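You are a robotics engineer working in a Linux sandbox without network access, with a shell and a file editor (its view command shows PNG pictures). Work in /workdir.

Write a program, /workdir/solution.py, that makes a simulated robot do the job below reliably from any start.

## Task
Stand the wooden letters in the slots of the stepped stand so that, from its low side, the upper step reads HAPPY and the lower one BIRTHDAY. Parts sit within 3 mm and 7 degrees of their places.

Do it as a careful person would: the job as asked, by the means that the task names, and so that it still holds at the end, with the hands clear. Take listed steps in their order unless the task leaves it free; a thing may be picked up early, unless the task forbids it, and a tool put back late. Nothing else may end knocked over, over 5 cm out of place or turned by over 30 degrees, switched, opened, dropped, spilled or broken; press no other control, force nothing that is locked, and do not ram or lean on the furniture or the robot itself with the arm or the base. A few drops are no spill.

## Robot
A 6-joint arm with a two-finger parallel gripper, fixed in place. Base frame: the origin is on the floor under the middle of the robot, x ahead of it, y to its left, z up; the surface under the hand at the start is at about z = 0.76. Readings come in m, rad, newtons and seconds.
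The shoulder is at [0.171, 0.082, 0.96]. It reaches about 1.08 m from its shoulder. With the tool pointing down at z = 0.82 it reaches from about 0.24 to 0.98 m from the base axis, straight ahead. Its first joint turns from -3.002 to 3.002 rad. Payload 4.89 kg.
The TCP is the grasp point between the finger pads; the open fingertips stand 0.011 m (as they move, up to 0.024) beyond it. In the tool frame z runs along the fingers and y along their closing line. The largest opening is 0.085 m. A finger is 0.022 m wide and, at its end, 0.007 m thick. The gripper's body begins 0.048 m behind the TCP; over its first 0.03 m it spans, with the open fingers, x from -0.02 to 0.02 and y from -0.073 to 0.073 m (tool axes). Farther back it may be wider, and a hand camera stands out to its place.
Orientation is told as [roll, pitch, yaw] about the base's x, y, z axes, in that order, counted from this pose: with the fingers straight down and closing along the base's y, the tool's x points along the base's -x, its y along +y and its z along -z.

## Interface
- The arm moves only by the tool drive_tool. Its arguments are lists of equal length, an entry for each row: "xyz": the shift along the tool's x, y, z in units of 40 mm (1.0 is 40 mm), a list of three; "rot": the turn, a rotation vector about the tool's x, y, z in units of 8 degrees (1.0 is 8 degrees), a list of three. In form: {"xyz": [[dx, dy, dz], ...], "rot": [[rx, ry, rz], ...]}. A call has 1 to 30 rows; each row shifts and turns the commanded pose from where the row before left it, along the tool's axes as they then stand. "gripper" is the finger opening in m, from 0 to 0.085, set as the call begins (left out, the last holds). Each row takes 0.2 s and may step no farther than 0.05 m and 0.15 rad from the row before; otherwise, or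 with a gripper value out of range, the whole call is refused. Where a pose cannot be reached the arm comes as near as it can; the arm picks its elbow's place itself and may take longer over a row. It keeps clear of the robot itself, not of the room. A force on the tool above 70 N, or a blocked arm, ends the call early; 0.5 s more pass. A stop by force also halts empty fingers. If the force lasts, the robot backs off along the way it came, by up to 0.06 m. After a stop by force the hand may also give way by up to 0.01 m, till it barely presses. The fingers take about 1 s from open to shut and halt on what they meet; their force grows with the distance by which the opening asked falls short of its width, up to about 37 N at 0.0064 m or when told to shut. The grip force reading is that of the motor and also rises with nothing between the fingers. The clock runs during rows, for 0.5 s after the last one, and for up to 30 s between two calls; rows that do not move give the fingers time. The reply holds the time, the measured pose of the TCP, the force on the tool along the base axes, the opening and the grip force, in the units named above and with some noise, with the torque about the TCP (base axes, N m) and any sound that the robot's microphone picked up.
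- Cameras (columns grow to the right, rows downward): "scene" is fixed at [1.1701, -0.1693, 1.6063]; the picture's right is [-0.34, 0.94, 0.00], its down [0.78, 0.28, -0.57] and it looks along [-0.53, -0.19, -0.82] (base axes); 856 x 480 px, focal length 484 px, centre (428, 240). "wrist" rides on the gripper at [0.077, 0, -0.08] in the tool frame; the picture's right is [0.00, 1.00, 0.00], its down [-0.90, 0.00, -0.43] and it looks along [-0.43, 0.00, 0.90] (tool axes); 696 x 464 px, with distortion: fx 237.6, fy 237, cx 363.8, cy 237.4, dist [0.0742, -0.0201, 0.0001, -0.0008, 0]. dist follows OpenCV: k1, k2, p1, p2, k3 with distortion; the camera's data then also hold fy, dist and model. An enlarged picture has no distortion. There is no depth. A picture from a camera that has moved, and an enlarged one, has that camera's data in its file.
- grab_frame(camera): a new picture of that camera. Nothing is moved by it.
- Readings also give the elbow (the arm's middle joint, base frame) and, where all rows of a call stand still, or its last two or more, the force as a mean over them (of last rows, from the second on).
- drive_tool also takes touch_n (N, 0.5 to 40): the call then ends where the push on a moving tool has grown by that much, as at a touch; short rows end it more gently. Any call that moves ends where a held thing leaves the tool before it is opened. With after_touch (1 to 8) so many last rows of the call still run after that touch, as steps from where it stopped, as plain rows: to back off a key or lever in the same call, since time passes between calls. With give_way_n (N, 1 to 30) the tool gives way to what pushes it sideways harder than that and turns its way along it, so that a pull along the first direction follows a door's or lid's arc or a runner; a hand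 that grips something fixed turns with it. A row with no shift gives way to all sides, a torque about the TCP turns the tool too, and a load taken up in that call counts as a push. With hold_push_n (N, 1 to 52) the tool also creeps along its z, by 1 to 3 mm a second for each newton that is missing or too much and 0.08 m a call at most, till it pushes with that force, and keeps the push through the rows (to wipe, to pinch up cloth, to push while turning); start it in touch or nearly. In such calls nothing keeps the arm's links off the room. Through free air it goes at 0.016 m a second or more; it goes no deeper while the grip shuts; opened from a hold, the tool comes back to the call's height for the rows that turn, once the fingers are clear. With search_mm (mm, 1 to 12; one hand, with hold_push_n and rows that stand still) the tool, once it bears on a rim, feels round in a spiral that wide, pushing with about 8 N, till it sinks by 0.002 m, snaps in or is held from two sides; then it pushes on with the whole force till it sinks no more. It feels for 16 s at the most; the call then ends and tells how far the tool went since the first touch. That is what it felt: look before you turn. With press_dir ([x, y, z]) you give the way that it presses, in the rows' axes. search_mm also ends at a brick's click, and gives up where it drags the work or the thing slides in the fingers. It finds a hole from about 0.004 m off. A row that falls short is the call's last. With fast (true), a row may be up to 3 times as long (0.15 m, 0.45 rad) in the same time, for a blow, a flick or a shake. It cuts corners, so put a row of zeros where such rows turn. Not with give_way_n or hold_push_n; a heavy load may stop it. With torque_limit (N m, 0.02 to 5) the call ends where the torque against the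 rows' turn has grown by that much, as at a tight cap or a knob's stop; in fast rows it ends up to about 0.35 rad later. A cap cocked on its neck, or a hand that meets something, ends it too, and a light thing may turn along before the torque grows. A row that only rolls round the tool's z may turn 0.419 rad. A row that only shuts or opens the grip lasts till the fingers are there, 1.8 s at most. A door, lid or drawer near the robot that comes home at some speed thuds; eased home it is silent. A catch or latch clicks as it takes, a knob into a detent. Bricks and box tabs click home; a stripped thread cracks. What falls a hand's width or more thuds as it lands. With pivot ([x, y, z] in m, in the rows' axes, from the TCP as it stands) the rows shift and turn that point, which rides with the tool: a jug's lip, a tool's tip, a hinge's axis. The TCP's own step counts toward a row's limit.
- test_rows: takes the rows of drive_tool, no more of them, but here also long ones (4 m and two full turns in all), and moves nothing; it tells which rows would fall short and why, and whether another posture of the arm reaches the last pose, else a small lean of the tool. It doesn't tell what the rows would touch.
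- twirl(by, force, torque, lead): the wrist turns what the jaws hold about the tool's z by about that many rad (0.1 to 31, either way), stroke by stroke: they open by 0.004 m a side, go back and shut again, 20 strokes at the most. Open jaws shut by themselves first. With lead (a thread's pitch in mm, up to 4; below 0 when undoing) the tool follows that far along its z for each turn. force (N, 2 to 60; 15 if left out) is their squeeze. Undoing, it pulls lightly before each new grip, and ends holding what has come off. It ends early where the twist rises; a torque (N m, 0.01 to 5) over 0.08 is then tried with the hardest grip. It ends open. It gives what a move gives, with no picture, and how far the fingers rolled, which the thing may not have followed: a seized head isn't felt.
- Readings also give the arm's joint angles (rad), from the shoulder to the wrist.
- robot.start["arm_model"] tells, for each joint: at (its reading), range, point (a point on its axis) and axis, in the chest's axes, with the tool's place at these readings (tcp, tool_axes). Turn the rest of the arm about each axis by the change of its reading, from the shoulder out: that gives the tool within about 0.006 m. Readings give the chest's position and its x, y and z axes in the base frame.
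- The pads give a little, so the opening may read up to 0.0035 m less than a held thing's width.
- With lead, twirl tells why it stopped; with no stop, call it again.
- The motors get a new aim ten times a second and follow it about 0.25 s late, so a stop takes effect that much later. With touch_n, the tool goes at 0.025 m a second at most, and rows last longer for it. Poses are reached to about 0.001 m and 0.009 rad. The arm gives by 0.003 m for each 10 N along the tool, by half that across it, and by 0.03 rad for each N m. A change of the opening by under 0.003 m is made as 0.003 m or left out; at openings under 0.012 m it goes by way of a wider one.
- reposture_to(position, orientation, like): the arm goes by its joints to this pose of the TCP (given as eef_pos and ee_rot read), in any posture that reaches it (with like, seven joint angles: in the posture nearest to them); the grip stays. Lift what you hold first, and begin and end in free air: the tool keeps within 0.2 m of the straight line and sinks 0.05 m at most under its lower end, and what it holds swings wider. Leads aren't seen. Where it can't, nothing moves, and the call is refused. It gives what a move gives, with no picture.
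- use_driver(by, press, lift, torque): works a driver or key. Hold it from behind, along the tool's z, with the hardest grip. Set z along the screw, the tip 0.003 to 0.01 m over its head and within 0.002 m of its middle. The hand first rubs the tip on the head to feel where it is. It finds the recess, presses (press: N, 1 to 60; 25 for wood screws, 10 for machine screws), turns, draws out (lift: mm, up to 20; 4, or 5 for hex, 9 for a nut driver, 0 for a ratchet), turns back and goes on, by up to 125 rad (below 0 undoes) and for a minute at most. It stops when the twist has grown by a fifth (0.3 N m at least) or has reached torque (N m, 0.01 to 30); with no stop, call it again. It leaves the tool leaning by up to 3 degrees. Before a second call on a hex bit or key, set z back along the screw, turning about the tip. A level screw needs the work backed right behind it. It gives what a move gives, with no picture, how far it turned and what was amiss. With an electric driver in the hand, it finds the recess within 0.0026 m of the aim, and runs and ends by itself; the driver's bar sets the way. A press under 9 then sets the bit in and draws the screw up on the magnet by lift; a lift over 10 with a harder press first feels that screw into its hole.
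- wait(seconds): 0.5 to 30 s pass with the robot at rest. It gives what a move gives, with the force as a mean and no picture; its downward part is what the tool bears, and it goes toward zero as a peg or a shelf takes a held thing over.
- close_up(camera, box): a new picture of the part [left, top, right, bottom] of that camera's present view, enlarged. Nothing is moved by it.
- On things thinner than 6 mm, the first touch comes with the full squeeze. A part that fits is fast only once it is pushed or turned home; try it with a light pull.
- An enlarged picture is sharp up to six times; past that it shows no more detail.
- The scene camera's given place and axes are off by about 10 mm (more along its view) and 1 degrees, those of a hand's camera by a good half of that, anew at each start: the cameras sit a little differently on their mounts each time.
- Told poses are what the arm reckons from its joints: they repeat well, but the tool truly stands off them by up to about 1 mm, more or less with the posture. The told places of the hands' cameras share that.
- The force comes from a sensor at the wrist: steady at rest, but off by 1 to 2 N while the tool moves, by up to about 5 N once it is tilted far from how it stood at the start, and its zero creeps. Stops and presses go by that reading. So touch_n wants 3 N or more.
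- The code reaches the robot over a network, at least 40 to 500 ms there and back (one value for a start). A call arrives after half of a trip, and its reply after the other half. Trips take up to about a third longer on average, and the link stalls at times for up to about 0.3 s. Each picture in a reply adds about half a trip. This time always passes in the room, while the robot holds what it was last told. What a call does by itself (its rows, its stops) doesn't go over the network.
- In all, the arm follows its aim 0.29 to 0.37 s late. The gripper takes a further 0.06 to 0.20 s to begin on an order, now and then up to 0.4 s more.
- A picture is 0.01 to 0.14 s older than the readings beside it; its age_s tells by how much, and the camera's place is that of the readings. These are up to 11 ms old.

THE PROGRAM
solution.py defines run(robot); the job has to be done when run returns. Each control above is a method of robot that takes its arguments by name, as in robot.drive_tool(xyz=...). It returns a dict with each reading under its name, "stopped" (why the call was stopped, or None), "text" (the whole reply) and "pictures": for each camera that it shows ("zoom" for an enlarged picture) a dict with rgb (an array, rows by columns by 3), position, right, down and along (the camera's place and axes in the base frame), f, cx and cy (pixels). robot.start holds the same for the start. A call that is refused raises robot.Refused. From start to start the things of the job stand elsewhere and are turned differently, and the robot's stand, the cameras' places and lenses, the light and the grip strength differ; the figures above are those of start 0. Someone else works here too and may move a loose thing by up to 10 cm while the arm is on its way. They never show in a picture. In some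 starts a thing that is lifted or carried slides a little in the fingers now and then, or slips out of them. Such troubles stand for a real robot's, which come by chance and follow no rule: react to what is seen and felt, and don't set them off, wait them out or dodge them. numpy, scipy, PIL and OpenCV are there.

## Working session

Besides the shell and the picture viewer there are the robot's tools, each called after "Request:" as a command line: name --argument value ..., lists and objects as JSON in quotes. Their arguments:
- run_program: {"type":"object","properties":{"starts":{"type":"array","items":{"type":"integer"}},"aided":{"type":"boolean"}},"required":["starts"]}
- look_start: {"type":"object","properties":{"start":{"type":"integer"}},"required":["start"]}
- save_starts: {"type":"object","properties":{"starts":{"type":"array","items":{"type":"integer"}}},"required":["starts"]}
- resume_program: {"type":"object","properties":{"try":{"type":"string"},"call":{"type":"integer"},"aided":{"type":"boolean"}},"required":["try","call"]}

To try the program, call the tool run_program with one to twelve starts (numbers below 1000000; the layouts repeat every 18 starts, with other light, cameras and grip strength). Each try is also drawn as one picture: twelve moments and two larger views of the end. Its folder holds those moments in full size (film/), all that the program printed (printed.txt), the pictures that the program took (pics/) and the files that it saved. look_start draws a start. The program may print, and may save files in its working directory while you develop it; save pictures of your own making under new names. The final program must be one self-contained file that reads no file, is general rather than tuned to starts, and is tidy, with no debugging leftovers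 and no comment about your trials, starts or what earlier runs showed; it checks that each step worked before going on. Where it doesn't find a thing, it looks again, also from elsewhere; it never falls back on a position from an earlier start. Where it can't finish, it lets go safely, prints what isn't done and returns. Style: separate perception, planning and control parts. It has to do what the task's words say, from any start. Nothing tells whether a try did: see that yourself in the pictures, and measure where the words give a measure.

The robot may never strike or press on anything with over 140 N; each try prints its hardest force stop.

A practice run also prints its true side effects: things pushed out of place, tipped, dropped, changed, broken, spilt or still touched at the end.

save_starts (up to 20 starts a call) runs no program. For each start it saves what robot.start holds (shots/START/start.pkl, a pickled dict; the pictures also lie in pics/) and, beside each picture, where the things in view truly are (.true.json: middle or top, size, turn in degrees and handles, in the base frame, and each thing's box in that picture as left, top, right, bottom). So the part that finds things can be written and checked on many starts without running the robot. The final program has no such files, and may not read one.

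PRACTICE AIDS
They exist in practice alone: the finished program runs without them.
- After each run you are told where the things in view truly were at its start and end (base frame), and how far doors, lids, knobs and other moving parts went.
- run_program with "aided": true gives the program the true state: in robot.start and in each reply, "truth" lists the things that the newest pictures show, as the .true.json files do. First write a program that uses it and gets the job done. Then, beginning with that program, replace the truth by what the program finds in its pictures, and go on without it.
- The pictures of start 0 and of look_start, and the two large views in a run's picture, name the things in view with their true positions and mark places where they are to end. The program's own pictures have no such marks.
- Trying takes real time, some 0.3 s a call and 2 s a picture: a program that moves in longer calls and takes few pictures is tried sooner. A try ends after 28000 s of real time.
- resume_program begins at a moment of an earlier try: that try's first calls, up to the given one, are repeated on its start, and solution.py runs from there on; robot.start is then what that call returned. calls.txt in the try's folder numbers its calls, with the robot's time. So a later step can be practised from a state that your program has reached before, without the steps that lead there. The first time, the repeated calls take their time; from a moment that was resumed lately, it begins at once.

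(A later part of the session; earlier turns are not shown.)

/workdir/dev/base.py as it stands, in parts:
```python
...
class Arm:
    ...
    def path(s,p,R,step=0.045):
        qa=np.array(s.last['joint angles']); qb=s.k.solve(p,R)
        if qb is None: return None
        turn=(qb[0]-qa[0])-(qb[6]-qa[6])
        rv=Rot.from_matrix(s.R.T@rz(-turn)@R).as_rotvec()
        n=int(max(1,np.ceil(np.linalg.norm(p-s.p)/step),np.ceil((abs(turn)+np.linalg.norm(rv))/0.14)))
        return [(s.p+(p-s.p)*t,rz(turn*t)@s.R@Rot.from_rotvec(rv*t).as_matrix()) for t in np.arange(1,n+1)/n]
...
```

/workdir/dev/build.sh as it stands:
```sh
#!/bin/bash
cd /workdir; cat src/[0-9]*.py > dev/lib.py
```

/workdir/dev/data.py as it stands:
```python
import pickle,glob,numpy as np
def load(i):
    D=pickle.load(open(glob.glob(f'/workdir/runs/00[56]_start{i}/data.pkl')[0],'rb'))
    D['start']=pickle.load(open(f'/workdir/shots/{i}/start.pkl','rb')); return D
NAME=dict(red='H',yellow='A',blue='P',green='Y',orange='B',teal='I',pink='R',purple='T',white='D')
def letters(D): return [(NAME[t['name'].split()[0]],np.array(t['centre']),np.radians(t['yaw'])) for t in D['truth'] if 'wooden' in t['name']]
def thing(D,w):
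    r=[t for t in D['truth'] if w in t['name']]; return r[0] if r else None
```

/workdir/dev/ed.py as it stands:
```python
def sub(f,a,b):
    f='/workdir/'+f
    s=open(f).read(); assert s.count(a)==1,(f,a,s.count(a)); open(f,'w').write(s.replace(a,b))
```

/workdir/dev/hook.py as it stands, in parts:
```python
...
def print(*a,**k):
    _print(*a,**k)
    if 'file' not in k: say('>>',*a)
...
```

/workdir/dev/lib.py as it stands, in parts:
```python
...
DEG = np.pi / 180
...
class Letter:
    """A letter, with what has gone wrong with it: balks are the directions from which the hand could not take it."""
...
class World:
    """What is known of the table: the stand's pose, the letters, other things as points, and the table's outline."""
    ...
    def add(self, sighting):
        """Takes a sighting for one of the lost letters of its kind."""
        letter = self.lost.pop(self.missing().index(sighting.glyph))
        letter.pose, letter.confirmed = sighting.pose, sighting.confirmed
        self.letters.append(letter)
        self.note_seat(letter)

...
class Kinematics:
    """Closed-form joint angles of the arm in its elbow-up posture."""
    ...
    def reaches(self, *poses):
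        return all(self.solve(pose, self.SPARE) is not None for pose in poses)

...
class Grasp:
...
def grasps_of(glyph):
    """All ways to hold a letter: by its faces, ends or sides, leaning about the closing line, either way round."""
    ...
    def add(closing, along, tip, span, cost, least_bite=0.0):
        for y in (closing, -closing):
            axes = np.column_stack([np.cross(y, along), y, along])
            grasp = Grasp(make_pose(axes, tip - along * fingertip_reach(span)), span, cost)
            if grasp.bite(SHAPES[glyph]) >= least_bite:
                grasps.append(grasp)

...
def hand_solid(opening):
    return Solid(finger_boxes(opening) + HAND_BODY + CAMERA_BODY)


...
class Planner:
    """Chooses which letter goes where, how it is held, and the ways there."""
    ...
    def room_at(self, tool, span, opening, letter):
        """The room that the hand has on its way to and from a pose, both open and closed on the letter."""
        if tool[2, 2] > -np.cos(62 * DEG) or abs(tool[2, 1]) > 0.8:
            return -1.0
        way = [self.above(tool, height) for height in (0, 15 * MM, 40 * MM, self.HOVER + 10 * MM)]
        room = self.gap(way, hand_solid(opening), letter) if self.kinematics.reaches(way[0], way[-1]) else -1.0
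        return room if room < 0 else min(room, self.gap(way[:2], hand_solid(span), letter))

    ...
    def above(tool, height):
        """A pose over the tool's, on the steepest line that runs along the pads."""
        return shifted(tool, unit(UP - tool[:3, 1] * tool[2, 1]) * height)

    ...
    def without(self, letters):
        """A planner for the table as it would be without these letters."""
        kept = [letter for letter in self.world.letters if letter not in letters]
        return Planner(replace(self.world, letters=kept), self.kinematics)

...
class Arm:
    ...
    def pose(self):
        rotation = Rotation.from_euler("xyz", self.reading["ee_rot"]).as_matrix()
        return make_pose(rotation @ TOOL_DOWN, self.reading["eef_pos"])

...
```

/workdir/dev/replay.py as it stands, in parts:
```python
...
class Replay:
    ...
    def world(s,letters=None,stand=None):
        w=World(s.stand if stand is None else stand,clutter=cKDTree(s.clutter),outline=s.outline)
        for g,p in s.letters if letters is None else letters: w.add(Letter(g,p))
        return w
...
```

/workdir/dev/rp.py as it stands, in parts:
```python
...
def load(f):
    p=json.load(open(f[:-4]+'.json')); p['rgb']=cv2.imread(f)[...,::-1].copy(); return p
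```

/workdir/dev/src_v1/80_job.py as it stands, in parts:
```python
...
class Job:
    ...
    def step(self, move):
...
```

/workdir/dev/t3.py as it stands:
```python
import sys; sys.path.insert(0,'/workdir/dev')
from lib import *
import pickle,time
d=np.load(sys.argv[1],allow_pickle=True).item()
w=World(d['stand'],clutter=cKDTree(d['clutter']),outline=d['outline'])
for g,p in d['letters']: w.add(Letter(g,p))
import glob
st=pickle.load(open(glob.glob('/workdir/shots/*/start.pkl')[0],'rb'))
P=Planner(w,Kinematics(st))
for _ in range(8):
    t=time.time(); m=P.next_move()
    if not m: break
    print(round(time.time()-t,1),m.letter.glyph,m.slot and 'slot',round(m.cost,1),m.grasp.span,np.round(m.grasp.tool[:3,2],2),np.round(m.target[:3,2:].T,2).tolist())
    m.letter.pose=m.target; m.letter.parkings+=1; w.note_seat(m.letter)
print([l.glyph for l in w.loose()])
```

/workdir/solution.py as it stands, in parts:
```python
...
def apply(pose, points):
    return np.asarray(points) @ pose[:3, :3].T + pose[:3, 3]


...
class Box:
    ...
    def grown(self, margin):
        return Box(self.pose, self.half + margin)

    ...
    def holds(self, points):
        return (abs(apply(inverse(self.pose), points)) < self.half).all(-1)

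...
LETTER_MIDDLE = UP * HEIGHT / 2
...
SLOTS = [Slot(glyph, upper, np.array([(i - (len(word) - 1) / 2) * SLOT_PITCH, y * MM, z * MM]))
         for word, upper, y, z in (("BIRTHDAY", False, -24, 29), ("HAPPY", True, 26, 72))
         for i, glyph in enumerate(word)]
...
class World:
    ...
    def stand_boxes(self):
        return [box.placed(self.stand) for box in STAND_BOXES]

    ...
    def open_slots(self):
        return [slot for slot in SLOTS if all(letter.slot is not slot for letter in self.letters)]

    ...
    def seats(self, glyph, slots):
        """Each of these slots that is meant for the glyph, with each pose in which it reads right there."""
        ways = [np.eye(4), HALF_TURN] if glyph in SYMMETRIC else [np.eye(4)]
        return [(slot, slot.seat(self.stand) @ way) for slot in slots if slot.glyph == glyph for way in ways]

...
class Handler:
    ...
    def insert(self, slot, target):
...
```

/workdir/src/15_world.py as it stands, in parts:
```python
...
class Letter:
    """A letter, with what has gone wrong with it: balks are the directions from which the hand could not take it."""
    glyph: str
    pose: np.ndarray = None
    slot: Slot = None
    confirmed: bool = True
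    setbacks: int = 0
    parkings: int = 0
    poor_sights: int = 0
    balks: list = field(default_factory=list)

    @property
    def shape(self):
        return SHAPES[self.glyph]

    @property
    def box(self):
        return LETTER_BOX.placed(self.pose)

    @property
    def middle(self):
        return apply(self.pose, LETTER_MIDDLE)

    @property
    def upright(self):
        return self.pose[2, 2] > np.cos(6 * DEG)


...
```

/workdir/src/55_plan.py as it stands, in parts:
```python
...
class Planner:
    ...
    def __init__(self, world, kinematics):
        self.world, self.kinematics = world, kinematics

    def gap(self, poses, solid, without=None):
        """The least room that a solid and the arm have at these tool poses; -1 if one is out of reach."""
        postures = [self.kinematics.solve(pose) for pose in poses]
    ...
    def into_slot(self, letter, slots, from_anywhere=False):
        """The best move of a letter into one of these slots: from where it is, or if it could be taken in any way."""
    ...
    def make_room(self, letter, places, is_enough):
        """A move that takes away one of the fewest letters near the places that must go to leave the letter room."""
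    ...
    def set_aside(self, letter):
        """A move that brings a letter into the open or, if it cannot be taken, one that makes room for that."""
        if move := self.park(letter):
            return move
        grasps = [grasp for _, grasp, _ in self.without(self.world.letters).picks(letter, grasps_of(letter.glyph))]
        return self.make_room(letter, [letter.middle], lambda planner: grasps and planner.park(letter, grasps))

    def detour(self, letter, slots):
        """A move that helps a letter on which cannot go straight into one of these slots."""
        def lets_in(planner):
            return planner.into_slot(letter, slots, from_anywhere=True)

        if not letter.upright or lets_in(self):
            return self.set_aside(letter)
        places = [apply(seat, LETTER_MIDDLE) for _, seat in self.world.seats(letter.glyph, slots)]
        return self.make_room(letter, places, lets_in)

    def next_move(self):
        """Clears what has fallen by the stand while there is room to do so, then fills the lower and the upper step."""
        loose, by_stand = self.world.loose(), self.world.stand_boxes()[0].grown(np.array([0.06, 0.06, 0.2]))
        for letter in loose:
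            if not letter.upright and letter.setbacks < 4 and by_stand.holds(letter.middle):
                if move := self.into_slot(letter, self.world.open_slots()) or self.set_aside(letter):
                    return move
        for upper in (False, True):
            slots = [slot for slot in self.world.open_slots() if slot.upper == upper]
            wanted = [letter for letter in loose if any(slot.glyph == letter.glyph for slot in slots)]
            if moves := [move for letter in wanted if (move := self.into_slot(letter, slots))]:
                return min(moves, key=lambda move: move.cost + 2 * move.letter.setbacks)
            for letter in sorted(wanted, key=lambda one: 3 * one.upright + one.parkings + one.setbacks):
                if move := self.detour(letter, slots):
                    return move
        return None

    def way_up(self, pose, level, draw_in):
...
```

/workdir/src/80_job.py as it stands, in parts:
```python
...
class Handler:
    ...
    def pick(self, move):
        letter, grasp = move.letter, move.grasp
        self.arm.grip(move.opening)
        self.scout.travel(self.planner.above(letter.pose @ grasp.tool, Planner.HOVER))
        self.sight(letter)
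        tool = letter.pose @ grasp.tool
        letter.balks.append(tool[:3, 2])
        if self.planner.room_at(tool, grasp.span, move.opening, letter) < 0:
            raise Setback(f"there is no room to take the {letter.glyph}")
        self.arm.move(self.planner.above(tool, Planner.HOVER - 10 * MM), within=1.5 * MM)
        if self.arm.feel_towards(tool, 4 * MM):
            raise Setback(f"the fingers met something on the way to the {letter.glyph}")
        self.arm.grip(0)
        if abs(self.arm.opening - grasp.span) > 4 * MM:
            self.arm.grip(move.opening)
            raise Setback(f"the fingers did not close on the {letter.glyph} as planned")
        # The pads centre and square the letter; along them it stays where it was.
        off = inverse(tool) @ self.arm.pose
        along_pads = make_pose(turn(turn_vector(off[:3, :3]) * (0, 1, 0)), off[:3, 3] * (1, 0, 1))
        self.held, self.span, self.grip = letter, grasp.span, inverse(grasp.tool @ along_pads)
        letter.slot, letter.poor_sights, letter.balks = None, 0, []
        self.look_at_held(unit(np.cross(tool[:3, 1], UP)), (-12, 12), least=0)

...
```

View /workdir/runs/025_start124/film.png

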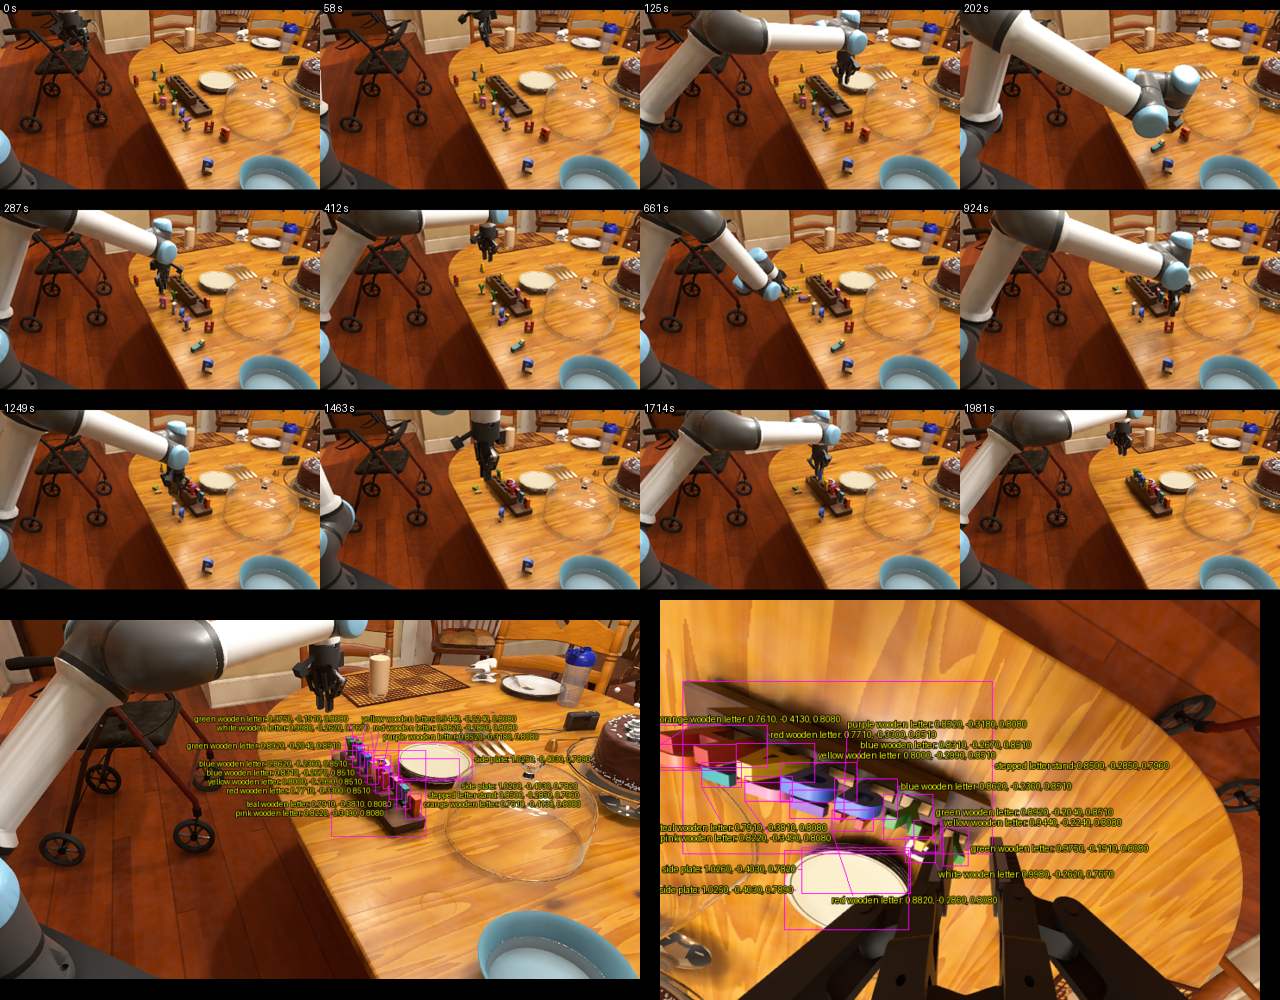

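```bash
cd /workdir; cp -r src /tmp/src_026; cp solution.py dev/final_026.py; python3 - <<'EOF'
import sys; sys.path.insert(0,'dev')
from ed import sub
sub('src/55_plan.py','''        self.world, self.kinematics = world, kinematics

    def gap''','''        self.world, self.kinematics = world, kinematics
        self.waiting = {}

    def gap''')
sub('src/55_plan.py','''    def next_move(self):
        """Clears what has fallen by the stand while there is room to do so, then fills the lower and the upper step."""
        loose, by_stand = self.world.loose(), self.world.stand_boxes()[0].grown(np.array([0.06, 0.06, 0.2]))
        for letter in loose:
            if not letter.upright and letter.setbacks < 4 and by_stand.holds(letter.middle):
                if move := self.into_slot(letter, self.world.open_slots()) or self.set_aside(letter):
                    return move
        for upper in (False, True):
            slots = [slot for slot in self.world.open_slots() if slot.upper == upper]
            wanted = [letter for letter in loose if any(slot.glyph == letter.glyph for slot in slots)]
            if moves := [move for letter in wanted if (move := self.into_slot(letter, slots))]:
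                return min(moves, key=lambda move: move.cost + 2 * move.letter.setbacks)
            for letter in sorted(wanted, key=lambda one: 3 * one.upright + one.parkings + one.setbacks):
                if move := self.detour(letter, slots):
                    return move
        return None
''','''    def urgent_move(self):
        """A move for the letter that room has been made for, or for one that has fallen by the stand."""
        by_stand = self.world.stand_boxes()[0].grown(np.array([0.06, 0.06, 0.2]))
        fallen = [letter for letter in self.world.loose() if not letter.upright and by_stand.holds(letter.middle)]
        for letter, meant_for in {**self.waiting, **{one: SLOTS for one in fallen if one not in self.waiting}}.items():
            slots = [slot for slot in self.world.open_slots() if slot in meant_for]
            if letter in self.world.loose() and letter.setbacks < 4:
                if move := self.into_slot(letter, slots) or self.detour(letter, slots):
                    return move
        return None

    def next_move(self):
        """Deals first with what would be harder later, then fills the lower and the upper step."""
        if move := self.urgent_move():
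            return move
        for upper in (False, True):
            slots = [slot for slot in self.world.open_slots() if slot.upper == upper]
            wanted = [letter for letter in self.world.loose() if any(slot.glyph == letter.glyph for slot in slots)]
            if moves := [move for letter in wanted if (move := self.into_slot(letter, slots))]:
                return min(moves, key=lambda move: move.cost + 2 * move.letter.setbacks)
            for letter in sorted(wanted, key=lambda one: 3 * one.upright + one.parkings + one.setbacks):
                if move := self.detour(letter, slots):
                    return move
        return None
''')
sub('src/55_plan.py','''        if not letter.upright or lets_in(self):
            return self.set_aside(letter)
        places = [apply(seat, LETTER_MIDDLE) for _, seat in self.world.seats(letter.glyph, slots)]
        return self.make_room(letter, places, lets_in)
''','''        if not letter.upright or lets_in(self):
            move = self.set_aside(letter)
        else:
            places = [apply(seat, LETTER_MIDDLE) for _, seat in self.world.seats(letter.glyph, slots)]
            move = self.make_room(letter, places, lets_in) if places else None
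        if move and move.letter is not letter:
            self.waiting = {letter: slots}
        return move
''')
EOF
dev/build.sh; cd dev; OMP_NUM_THREADS=1 timeout 550 python3 -u t3.py ../runs/025_start115/world2196.npy; cat t17.py
```

```text
49.3 P None 1.0 0.015 [ 0.17  0.   -0.98] [[0.0, 0.0, 1.0], [0.56, -0.13, 0.76]]
5.1 P None 4.2 0.035 [-0.   -0.97 -0.26] [[0.0, 1.0, 0.0], [0.46, -0.43, 0.77]]
0.9 P None 3.4 0.035 [-0.   -0.87 -0.5 ] [[0.0, 0.0, 1.0], [0.46, -0.4, 0.76]]
0.4 P slot 1.0 0.015 [-0.17 -0.   -0.98] [[0.0, 0.0, 1.0], [0.7, -0.23, 0.82]]
0.8 P slot 1.1 0.015 [ 0.  0. -1.] [[0.0, 0.0, 1.0], [0.66, -0.26, 0.82]]
[]
from ds import *
for i in map(int,sys.argv[1:]):
  for g,k in (('P',10),('H',8),('A',9),('Y',12),('T',3)):
    D=load(i); w0=pickle.load(open(f'/tmp/world{i}.pkl','rb')); rng=np.random.default_rng(i+k)
    w=World(w0.stand,clutter=w0.clutter,outline=w0.outline); P=Planner(w,Kinematics(D['start']))
    for s in SLOTS[:8]+(SLOTS[11:12] if k>8 else []):
        if s is not SLOTS[k]: w.add(Letter(s.glyph,s.seat(w.stand)))
    opts=[q for rest in lying_poses(SHAPES[g]) for yaw in range(0,360,90) if abs((q:=flat_pose(rng.uniform(-.08,.08),-0.004,0.029,yaw*DEG)@rest)[1,1])>0.9]
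    q=opts[rng.integers(len(opts))]; w.add(Letter(g,w.stand@q)); log=[]; t=time.time()
    for _ in range(16):
        m=P.next_move()
        if not m: break
        log.append(m.letter.glyph+('' if m.slot else '*')); m.letter.pose=m.target; m.letter.parkings+=not m.slot; w.note_seat(m.letter)
    print(i,g,np.round(q[2,:3],1),'ok' if not w.loose() else 'BAD',' '.join(log),round(time.time()-t),flush=True)
```

```bash
cd /workdir/dev; cat > t32.py <<'EOF'
import sys; sys.path.insert(0,'/workdir/dev')
from lib import *
import lib,pickle,time,glob
d=np.load(sys.argv[1],allow_pickle=True).item()
w=World(d['stand'],clutter=cKDTree(d['clutter']),outline=d['outline'])
for g,p in d['letters']: w.add(Letter(g,p))
st=pickle.load(open('/workdir/shots/%s/start.pkl'%sys.argv[2],'rb'))
P=Planner(w,Kinematics(st)); print(P.kinematics.base)
L=w.loose()[0]; Q=P.without(w.letters)
for g in grasps_of(L.glyph):
    t=L.pose@g.tool
    if t[2,2]>-np.cos(62*DEG) or abs(t[2,1])>0.8: continue
    way=[Q.above(t,h) for h in (0,0.015,0.04,0.075)]
    print(round(g.span,3),np.round(t[:3,2],2),'reach',[bool(Q.kinematics.reaches(x)) for x in way],round(Q.gap(way[:1],hand_solid(g.span+0.008),L),4),round(Q.room_at(t,g.span,g.span+0.008,L),4))
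EOF
ls ../shots; OMP_NUM_THREADS=1 timeout 550 python3 -u t32.py ../runs/025_start124/world1960.npy 16
```

```text
0
1
10
106
11
12
13
14
15
16
17
2
3
4
5
6
7
8
9
[ 6.010e-02 -1.000e-04  9.599e-01]
0.062 [ 0.46 -0.61 -0.64] reach [True, True, True, True] -0.0327 -0.0327
0.062 [ 0.46 -0.61 -0.64] reach [True, True, True, True] -0.0349 -0.0349
0.062 [ 0.46 -0.61 -0.64] reach [True, True, True, True] -0.0268 -0.0268
0.062 [ 0.46 -0.61 -0.64] reach [True, True, True, True] -0.0292 -0.0292
0.062 [ 0.46 -0.61 -0.64] reach [True, True, True, True] -0.0209 -0.0209
0.062 [ 0.46 -0.61 -0.64] reach [True, True, True, True] -0.0209 -0.0209
0.062 [-0.46  0.61 -0.64] reach [False, False, False, False] -1.0 -1.0
0.062 [-0.46  0.61 -0.64] reach [False, False, False, False] -1.0 -1.0
0.062 [-0.46  0.61 -0.64] reach [False, False, False, False] -1.0 -1.0
0.062 [-0.46  0.61 -0.64] reach [False, False, False, False] -1.0 -1.0
0.062 [-0. -0. -1.] reach [False, False, False, False] -1.0 -1.0
0.062 [-0. -0. -1.] reach [False, False, False, False] -1.0 -1.0
0.062 [-0. -0. -1.] reach [False, False, False, False] -1.0 -1.0
0.062 [-0. -0. -1.] reach [False, False, False, False] -1.0 -1.0
0.062 [ 0.2  -0.27 -0.94] reach [True, True, True, True] -0.0018 -0.0018
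0.062 [ 0.2  -0.27 -0.94] reach [True, True, True, True] -0.0018 -0.0018
0.062 [-0.2   0.27 -0.94] reach [False, False, False, False] -1.0 -1.0
0.062 [-0.2   0.27 -0.94] reach [False, False, False, False] -1.0 -1.0
0.062 [ 0.38 -0.52 -0.77] reach [True, True, True, True] -0.0079 -0.0079
0.062 [ 0.38 -0.52 -0.77] reach [True, True, True, True] -0.0108 -0.0108
0.062 [-0.38  0.52 -0.77] reach [False, False, False, False] -1.0 -1.0
0.062 [-0.38  0.52 -0.77] reach [False, False, False, False] -1.0 -1.0
0.035 [-0.69 -0.52 -0.5 ] reach [False, False, False, False] -1.0 -1.0
0.035 [-0.69 -0.52 -0.5 ] reach [False, False, False, False] -1.0 -1.0
0.035 [-0.57 -0.42 -0.71] reach [False, False, False, False] -1.0 -1.0
0.035 [-0.57 -0.42 -0.71] reach [False, False, False, False] -1.0 -1.0
0.035 [-0.4  -0.3  -0.87] reach [False, False, False, False] -1.0 -1.0
0.035 [-0.4  -0.3  -0.87] reach [False, False, False, False] -1.0 -1.0
0.035 [-0.21 -0.15 -0.97] reach [False, False, False, False] -1.0 -1.0
0.035 [-0.21 -0.15 -0.97] reach [False, False, False, False] -1.0 -1.0
0.035 [-0. -0. -1.] reach [False, False, False, False] -1.0 -1.0
0.035 [-0. -0. -1.] reach [False, False, False, False] -1.0 -1.0
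0.035 [ 0.21  0.15 -0.97] reach [False, False, False, False] -1.0 -1.0
0.035 [ 0.21  0.15 -0.97] reach [False, False, False, False] -1.0 -1.0
0.035 [ 0.4   0.3  -0.87] reach [True, True, True, True] -0.0029 -0.0029
0.035 [ 0.4   0.3  -0.87] reach [True, True, True, True] -0.0031 -0.0031
0.035 [ 0.57  0.42 -0.71] reach [True, True, True, True] -0.0092 -0.0092
0.035 [ 0.57  0.42 -0.71] reach [True, True, True, True] -0.0092 -0.0092
0.035 [ 0.57  0.42 -0.71] reach [True, True, True, True] -0.0034 -0.0034
0.035 [ 0.57  0.42 -0.71] reach [True, True, True, True] -0.0034 -0.0034
0.035 [ 0.69  0.52 -0.5 ] reach [True, True, True, True] -0.0397 -0.0397
0.035 [ 0.69  0.52 -0.5 ] reach [True, True, True, True] -0.0397 -0.0397
0.035 [ 0.69  0.52 -0.5 ] reach [True, True, True, True] -0.0304 -0.0304
0.035 [ 0.69  0.52 -0.5 ] reach [True, True, True, True] -0.0304 -0.0304
0.035 [-0.69 -0.52 -0.5 ] reach [False, False, False, False] -1.0 -1.0
0.035 [-0.69 -0.52 -0.5 ] reach [False, False, False, False] -1.0 -1.0
0.035 [-0.57 -0.42 -0.71] reach [False, False, False, False] -1.0 -1.0
0.035 [-0.57 -0.42 -0.71] reach [False, False, False, False] -1.0 -1.0
0.035 [-0.4  -0.3  -0.87] reach [False, False, False, False] -1.0 -1.0
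0.035 [-0.4  -0.3  -0.87] reach [False, False, False, False] -1.0 -1.0
0.035 [-0.21 -0.15 -0.97] reach [False, False, False, False] -1.0 -1.0
0.035 [-0.21 -0.15 -0.97] reach [False, False, False, False] -1.0 -1.0
0.035 [-0. -0. -1.] reach [False, False, False, False] -1.0 -1.0
0.035 [-0. -0. -1.] reach [False, False, False, False] -1.0 -1.0
0.035 [ 0.21  0.15 -0.97] reach [False, False, False, False] -1.0 -1.0
0.035 [ 0.21  0.15 -0.97] reach [False, False, False, False] -1.0 -1.0
0.035 [ 0.4   0.3  -0.87] reach [True, True, True, True] -0.0027 -0.0027
0.035 [ 0.4   0.3  -0.87] reach [True, True, True, True] -0.0031 -0.0031
0.035 [ 0.57  0.42 -0.71] reach [True, True, True, True] -0.003 -0.003
0.035 [ 0.57  0.42 -0.71] reach [True, True, True, True] -0.003 -0.003
0.035 [ 0.69  0.52 -0.5 ] reach [True, True, True, True] -0.0342 -0.0342
0.035 [ 0.69  0.52 -0.5 ] reach [True, True, True, True] -0.0342 -0.0342
```

```bash
cd /workdir; python3 - <<'EOF'
import sys; sys.path.insert(0,'dev')
from ed import sub
sub('src/55_plan.py','''        self.waiting = {}
''','')
sub('src/55_plan.py','''            self.waiting = {letter: slots}
''','''            letter.waits_for = slots
''')
sub('src/55_plan.py','''            move = self.make_room(letter, places, lets_in) if places else None
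''','''            move = self.make_room(letter, places, lets_in) if places else None
''')
sub('src/55_plan.py','''        """A move for the letter that room has been made for, or for one that has fallen by the stand."""
        by_stand = self.world.stand_boxes()[0].grown(np.array([0.06, 0.06, 0.2]))
        fallen = [letter for letter in self.world.loose() if not letter.upright and by_stand.holds(letter.middle)]
        for letter, meant_for in {**self.waiting, **{one: SLOTS for one in fallen if one not in self.waiting}}.items():
            slots = [slot for slot in self.world.open_slots() if slot in meant_for]
            if letter in self.world.loose() and letter.setbacks < 4:
                if move := self.into_slot(letter, slots) or self.detour(letter, slots):
''','''        """A move for a letter that others are making room for, or for one that has fallen by the stand."""
        by_stand = self.world.stand_boxes()[0].grown(np.array([0.06, 0.06, 0.2]))
        for letter in sorted(self.world.loose(), key=lambda one: not one.waits_for):
            if letter.setbacks < 4 and (letter.waits_for or (not letter.upright and by_stand.holds(letter.middle))):
                slots = [slot for slot in self.world.open_slots() if slot in (letter.waits_for or SLOTS)]
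                if move := self.into_slot(letter, slots) or self.detour(letter, slots):
''')
sub('src/15_world.py','''    """A letter, with what has gone wrong with it: balks are the directions from which the hand could not take it."""
''','''    """A letter, with what has gone wrong with it: balks are the directions from which the hand could not take it,
    and it waits for slots while other letters are moved out of its way."""
''')
sub('src/15_world.py','''    balks: list = field(default_factory=list)
''','''    balks: list = field(default_factory=list)
    waits_for: list = field(default_factory=list)
''')
sub('src/80_job.py','''        letter.slot, letter.poor_sights, letter.balks = None, 0, []
''','''        letter.slot, letter.poor_sights, letter.balks, letter.waits_for = None, 0, [], []
''')
EOF
sed -i 's/m.letter.pose=m.target;/m.letter.pose=m.target; m.letter.waits_for=[];/' dev/t3.py dev/t17.py dev/t_plan.py
dev/build.sh; cd dev; cat t_plan.py; ls /tmp/world*.pkl | head -30; (OMP_NUM_THREADS=1 timeout 550 python3 -u t3.py ../runs/025_start115/world2196.npy) & OMP_NUM_THREADS=1 timeout 550 python3 -u t17.py 0; wait
```

```text
from ds import *
exec(open('/workdir/dev/stub.py').read())
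for i in map(int,sys.argv[1:]) if sys.argv[1:] else range(18):
    D=load(i); w=pickle.load(open(f'/tmp/world{i}.pkl','rb')); K=Kinematics(D['start']); P=Planner(w,K); t=time.time(); log=[]; cur=make_pose(TOOL_DOWN,D['start']['eef_pos'])
    for n in range(20):
        m=P.next_move()
        if m is None: break
        a,b=m.letter.pose@m.grasp.tool,m.target@m.grasp.tool
        r0=P.route(cur,raised(a,P.HOVER),m.opening); r1=P.route(a,raised(b,P.HOVER),m.grasp.span,m.letter,inverse(m.grasp.tool))
        log.append(f"{m.letter.glyph}{'' if m.slot else '*'}{'' if m.grasp.by_faces else 'w'}{np.degrees(np.arccos(min(1,-a[2,2]))):.0f}/{m.cost:.1f}"+('' if r0 else '!r0')+(f"@{max(s[2,3] for s in r1)-.76:.2f}"[:1]+f"{(max(s[2,3] for s in r1)-.76)*100:.0f}" if r1 else '!r1'))
        m.letter.pose=m.target; m.letter.waits_for=[]; m.letter.slot=m.slot; cur=raised(b,P.HOVER)
    print(i,len(w.letters),'left',len(w.open_slots()),round(time.time()-t),' '.join(log))
/tmp/world0.pkl
/tmp/world1.pkl
/tmp/world10.pkl
/tmp/world11.pkl
/tmp/world12.pkl
/tmp/world13.pkl
/tmp/world14.pkl
/tmp/world15.pkl
/tmp/world16.pkl
/tmp/world17.pkl
/tmp/world2.pkl
/tmp/world3.pkl
/tmp/world4.pkl
/tmp/world5.pkl
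/tmp/world6.pkl
/tmp/world7.pkl
/tmp/world8.pkl
/tmp/world9.pkl
0 P [1. 0. 0.] BAD  27
0 H [1. 0. 0.] BAD  24
54.8 P None 1.0 0.015 [ 0.17  0.   -0.98] [[0.0, 0.0, 1.0], [0.56, -0.13, 0.76]]
4.5 P None 4.2 0.035 [-0.   -0.97 -0.26] [[0.0, 1.0, 0.0], [0.46, -0.43, 0.77]]
1.0 P slot 1.0 0.015 [ 0.17  0.   -0.98] [[0.0, 0.0, 1.0], [0.66, -0.26, 0.82]]
0.6 P None 3.4 0.035 [-0.   -0.87 -0.5 ] [[0.0, 0.0, 1.0], [0.46, -0.4, 0.76]]
0.4 P slot 1.1 0.015 [ 0.  0. -1.] [[0.0, 0.0, 1.0], [0.7, -0.23, 0.82]]
[]
0 A [ 1.   0.  -0.2] BAD  24
0 Y [ 1.  0. -0.] BAD  24
0 T [-1.  0.  0.] BAD  29
```

```bash
cd /workdir/dev; mkdir -p /tmp/old; cp final_026.py /tmp/old/lib.py; cp ds.py t17.py /tmp/old/; head -12 ds.py; sed -i "s#/workdir/dev'#/tmp/old'#" /tmp/old/ds.py; (cd /tmp/old; OMP_NUM_THREADS=1 timeout 550 python3 -u t17.py 0 1 > /tmp/old/out.txt) & OMP_NUM_THREADS=1 timeout 550 python3 -u t17.py 1 5; wait; echo old; cat /tmp/old/out.txt
```

```text
import sys; sys.path.insert(0,'/workdir/dev')
from lib import *
import lib, pickle, time
from data import load, letters, thing
def hand_at(pose,opening=0.085):
    T=make_pose(pose[1],pose[0]); return [b.grown(0.004).placed(T) for b in finger_boxes(opening)+HAND_BODY[:1]]
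def views(D):
    wm,sm=Mount(),Mount(); out=[]
    for d in D['views']:
        v=View(d['pic'],wm,hand_at(d['pose'])) if d['cam']=='wrist' else View(d['pic'],sm)
        v.tag=d['tag']; v.rec=d; out.append(v)
    return out,wm,sm
1 P [-1.  0.  0.] BAD  20
1 H [-1.  0.  0.] BAD  25
1 A [ 1.   0.  -0.2] BAD  21
1 Y [ 1.  0. -0.] BAD  24
1 T [-1.  0.  0.] ok D* T* D T* T 63
5 P [-1.  0.  0.] BAD  45
5 H [-1.  0.  0.] BAD  47
5 A [-1.   0.  -0.2] BAD  46
5 Y [ 1.  0. -0.] BAD  45
5 T [1. 0. 0.] BAD  40
oldTraceback (most recent call last):
  File "/tmp/old/t17.py", line 1, in <module>
    from ds import *
  File "/tmp/old/ds.py", line 4, in <module>
    from data import load, letters, thing
ModuleNotFoundError: No module named 'data'
```

```bash
cd /workdir/dev; cp data.py /tmp/old/; grep -n "sys.path" data.py; (cd /tmp/old; OMP_NUM_THREADS=1 timeout 550 python3 -u t17.py 0 > /tmp/old/out0.txt) & (cd /tmp/old; OMP_NUM_THREADS=1 timeout 550 python3 -u t17.py 1 > /tmp/old/out1.txt); wait; cat /tmp/old/out0.txt /tmp/old/out1.txt
```

```text
0 P [1. 0. 0.] BAD  41
0 H [1. 0. 0.] BAD  39
0 A [ 1.   0.  -0.2] BAD  38
0 Y [ 1.  0. -0.] BAD  40
0 T [-1.  0.  0.] BAD  39
1 P [-1.  0.  0.] BAD  34
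1 H [-1.  0.  0.] BAD  35
1 A [ 1.   0.  -0.2] BAD  37
1 Y [ 1.  0. -0.] BAD  42
1 T [-1.  0.  0.] ok D* T* D T* T 94
```

```bash
cd /workdir; grep -l "slipped\|left the tool" runs/0*/printed.txt | while read f; do echo "$f: $(grep -c 'slipped' $f) slips, practice drops $(grep -c 'for practice' $f)"; done; sed -n 1,400p runs/026_start131/calls.txt | grep -n -i "left\|stop" | head; sed -n 60,110p runs/026_start131/calls.txt | cut -c1-200
```

```text
runs/010_start29/printed.txt: 0 slips, practice drops 0
runs/015_start44/printed.txt: 2 slips, practice drops 0
runs/017_start52/printed.txt: 5 slips, practice drops 5
runs/017_start55/printed.txt: 8 slips, practice drops 5
runs/017_start57/printed.txt: 5 slips, practice drops 4
runs/017_start58/printed.txt: 10 slips, practice drops 7
runs/017_start59/printed.txt: 5 slips, practice drops 5
runs/017_start60/printed.txt: 9 slips, practice drops 6
runs/018_start73/printed.txt: 1 slips, practice drops 0
runs/018_start77/printed.txt: 1 slips, practice drops 0
runs/019_start79/printed.txt: 1 slips, practice drops 1
runs/019_start84/printed.txt: 3 slips, practice drops 2
runs/019_start85/printed.txt: 6 slips, practice drops 4
runs/019_start86/printed.txt: 6 slips, practice drops 6
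runs/019_start93/printed.txt: 4 slips, practice drops 3
runs/019_start94/printed.txt: 5 slips, practice drops 5
runs/020_start100/printed.txt: 7 slips, practice drops 6
runs/020_start102/printed.txt: 6 slips, practice drops 6
runs/020_start103/printed.txt: 6 slips, practice drops 6
runs/020_start104/printed.txt: 7 slips, practice drops 7
runs/020_start105/printed.txt: 7 slips, practice drops 4
runs/020_start106/printed.txt: 7 slips, practice drops 6
runs/022_start118/printed.txt: 3 slips, practice drops 0
runs/022_start124/printed.txt: 1 slips, practice drops 0
runs/024_start118/printed.txt: 1 slips, practice drops 0
runs/025_start115/printed.txt: 6 slips, practice drops 6
runs/025_start119/printed.txt: 7 slips, practice drops 7
runs/025_start123/printed.txt: 6 slips, practice drops 6
runs/025_start124/printed.txt: 8 slips, practice drops 7
runs/026_start130/printed.txt: 1 slips, practice drops 0
runs/026_start131/printed.txt: 4 slips, practice drops 0
60 133.1 s drive_tool
61 133.2 s close_up
62 133.4 s close_up
63 138.4 s drive_tool
64 138.5 s close_up
65 138.7 s close_up
66 156.7 s drive_tool
67 162.2 s drive_tool
68 162.3 s close_up
69 163.9 s drive_tool
70 167.4 s drive_tool
71 169.3 s drive_tool
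72 169.5 s close_up
73 174.4 s drive_tool
74 174.5 s close_up
75 174.9 s close_up
76 178.8 s drive_tool
77 179.9 s drive_tool
78 182.6 s drive_tool
79 184.2 s drive_tool
80 186.3 s drive_tool
81 186.4 s close_up
82 195.3 s drive_tool
83 198.3 s drive_tool
84 198.4 s close_up
85 200.0 s drive_tool
86 203.5 s drive_tool
87 205.4 s drive_tool
88 205.6 s close_up
89 209.1 s drive_tool
90 209.2 s close_up
91 209.6 s close_up
92 213.4 s drive_tool
93 216.6 s drive_tool
94 218.1 s drive_tool
95 220.2 s drive_tool
96 220.3 s close_up
97 227.1 s drive_tool
98 233.9 s drive_tool
99 235.6 s drive_tool
100 235.7 s close_up
101 237.3 s drive_tool
102 240.8 s drive_tool
103 242.7 s drive_tool
104 242.8 s close_up
105 247.1 s drive_tool
106 247.2 s close_up
107 247.7 s close_up
108 249.8 s drive_tool
109 251.1 s drive_tool
110 252.8 s drive_tool
```

```bash
cd /workdir; grep -n "MOVE\|>>\|DROP\|LOOKED\|TRUTH" runs/025_start119/log.txt | cut -c1-230 | tail -42; cat dev/hook.py | sed -n 36,80p
```

```text
140:794 >> Setback: the Y has slipped out of the fingers.
145:820 LOOKED 8 I88 A62(5.3 0.9 0.3 | -0.0 -0.0 -173.5) R81 B84 missing [] [('Y', [68, -134, 7], 90, 90), ('Y', [-303, -48, 8], 90, -90)]
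146:820 MOVE Y lay 35 tilt 0 cost 4.7 [0.876 0.04  0.768] real 866
152:871 MOVE T park 35 tilt 30 cost 2.6 [ 0.561 -0.4    0.791] real 899
155:893 DROP T 4 11 [258.   6.  56.]
156:893 >> Setback: dropped for practice.
157:894 >> Setback: the T has slipped out of the fingers.
162:918 LOOKED 8 P72 P73 A85 R80 Y71 missing [] [('Y', [68, -135, 8], 90, 90), ('Y', [-247, -120, 7], 90, -90), ('T', [196, 41, 18], 90, 0)]
163:918 MOVE T lay 15 tilt 33 cost 12.2 [ 0.604 -0.388  0.778] real 955
169:980 MOVE Y park 35 tilt 30 cost 3.2 [ 0.56  -0.174  0.768] real 1003
175:1012 MOVE Y slot 15 tilt 10 cost 1.1 [ 0.559 -0.175  0.791] real 1030
183:1044 MOVE T park 15 tilt 40 cost 4.1 [ 0.433 -0.451  0.778] real 1063
189:1076 MOVE T slot 15 tilt 0 cost 1.2 [ 0.435 -0.449  0.791] real 1092
200:1112 MOVE A slot 15 tilt 0 cost 0.5 [0.886 0.089 0.791] real 1133
202:1135 LOOKED 8 I82 H78 A77 R87 B87 D85 Y73 T85 missing [] [('Y', [-248, -122, 7], 90, -90)]
203:1135 MOVE A slot 15 tilt 0 cost 0.5 [0.886 0.089 0.791] real 1156
206:1161 DROP A 12 18 [-127.   -1.  109.]
207:1161 >> Setback: dropped for practice.
208:1163 >> Setback: the A has slipped out of the fingers.
213:1190 LOOKED 8 I74 H79 A87 R83 B81 H65 D86 Y77 T83 missing ['A'] [('Y', [-248, -122, 7], 90, -90)]
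214:1190 TRUTH differs [('A', [-113.0, -5.0, 42.0], 224)]
219:1231 LOOKED 24 I88 P77 P70 H77 A86 R83 B87 D83 Y86 Y84 T84 missing ['A'] [('Y', [-248, -121, 7], 90, -90)]
220:1231 TRUTH differs [('A', [-113.0, -5.0, 42.0], 224)]
225:1289 LOOKED 24 I86 P65 P73 H85 A86 R83 B85 H70 D85 Y84 Y75(-0.2 0.1 -0.1 | -0.2 0.0 -180.0) T88 missing ['A'] [('Y', [-247, -121, 7], 90, 90)]
226:1289 TRUTH differs [('A', [-113.0, -5.0, 42.0], 223)]
231:1337 LOOKED 24 I83 P73 P66 H80 A86 R83 B86 H69(0.3 0.1 0.0 | 0.0 0.0 179.6) D81 Y89 Y79(-0.2 0.2 0.1 | 0.2 0.0 180.0) T91 missing ['A'] [('Y', [-247, -121, 7], 90, -90)]
232:1337 TRUTH differs [('A', [-113.0, -5.0, 42.0], 224)]
237:1385 LOOKED 21 I83 P72 P65 H75 A83 R82 B83 D80 Y86 Y79 T84 missing ['A'] [('Y', [-248, -122, 7], 90, -90)]
238:1385 TRUTH differs [('A', [-113.0, -5.0, 42.0], 224)]
239:1385 MOVE P slot 15 tilt 0 cost 0.5 [ 0.436 -0.244  0.791] real 1462
244:1428 LOOKED 8 I73 H79 A75 R86 B80 D87 Y73 T87 missing ['A'] [('Y', [-248, -122, 7], 90, -90)]
245:1428 TRUTH differs [('A', [-113.0, -5.0, 42.0], 224)]
246:1428 MOVE P slot 15 tilt 0 cost 0.5 [ 0.436 -0.244  0.791] real 1513
254:1482 MOVE P slot 15 tilt 10 cost 1.2 [ 0.501 -0.351  0.791] real 1552
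265:1524 MOVE H slot 15 tilt 10 cost 0.8 [ 0.977 -0.009  0.791] real 1594
273:1552 MOVE Y park 35 tilt 45 cost 3.4 [0.784 0.05  0.768] real 1623
279:1582 MOVE Y slot 15 tilt 10 cost 1.2 [0.785 0.051 0.791] real 1648
287:1616 NO MOVE [] real 1684
292:1643 LOOKED 8 I72 P88 P88 H80 A75 R88 B79 H78 D83 T85 missing ['A'] []
293:1643 TRUTH differs [('A', [-113.0, -5.0, 42.0], 224)]
294:1643 NO MOVE [] real 1720
295:1661 >> Not done: the A on the upper step.
    say('LOOKED',len(views),' '.join(RE),'missing',w.missing(),[tell(l) for l in w.loose() if not l.upright]); RE.clear()
wrap(G,'find_missing',_found)
def _move(m,p):
    if m: say('MOVE',m.letter.glyph,'slot' if m.slot else 'park' if m.target[2,2]>0.9 else 'lay',round(m.grasp.span*1000),'tilt',round(np.arccos(min(1,-(m.letter.pose@m.grasp.tool)[2,2]))/DEG),'cost',round(m.cost,1),np.round(m.letter.middle,3),'real',round(time.time()-T0))
    else: say('NO MOVE',[tell(l) for l in p.world.loose()],'real',round(time.time()-T0))
    if not m and p.world.loose(): pickle.dump(p.world,open(f'world{round(JOB[0].arm.reading["clock"])}.pkl','wb')) if False else np.save(f'world{round(JOB[0].arm.reading["clock"])}.npy',dict(stand=p.world.stand,letters=[(l.glyph,l.pose) for l in p.world.letters],clutter=p.world.clutter.data,outline=p.world.outline),allow_pickle=True)
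wrap(Planner,'next_move',_move)
wrap(Handler,'lower_onto',lambda r,j,target: say('  lower',round(r*1000,1),delta(target,j.arm.pose@j.grip)))
wrap(Arm,'wiggle_down',lambda r,a,radius: say('  WIGGLE',radius*1000))
wrap(Job,'__init__',lambda r,j,robot: JOB.append(j))
```

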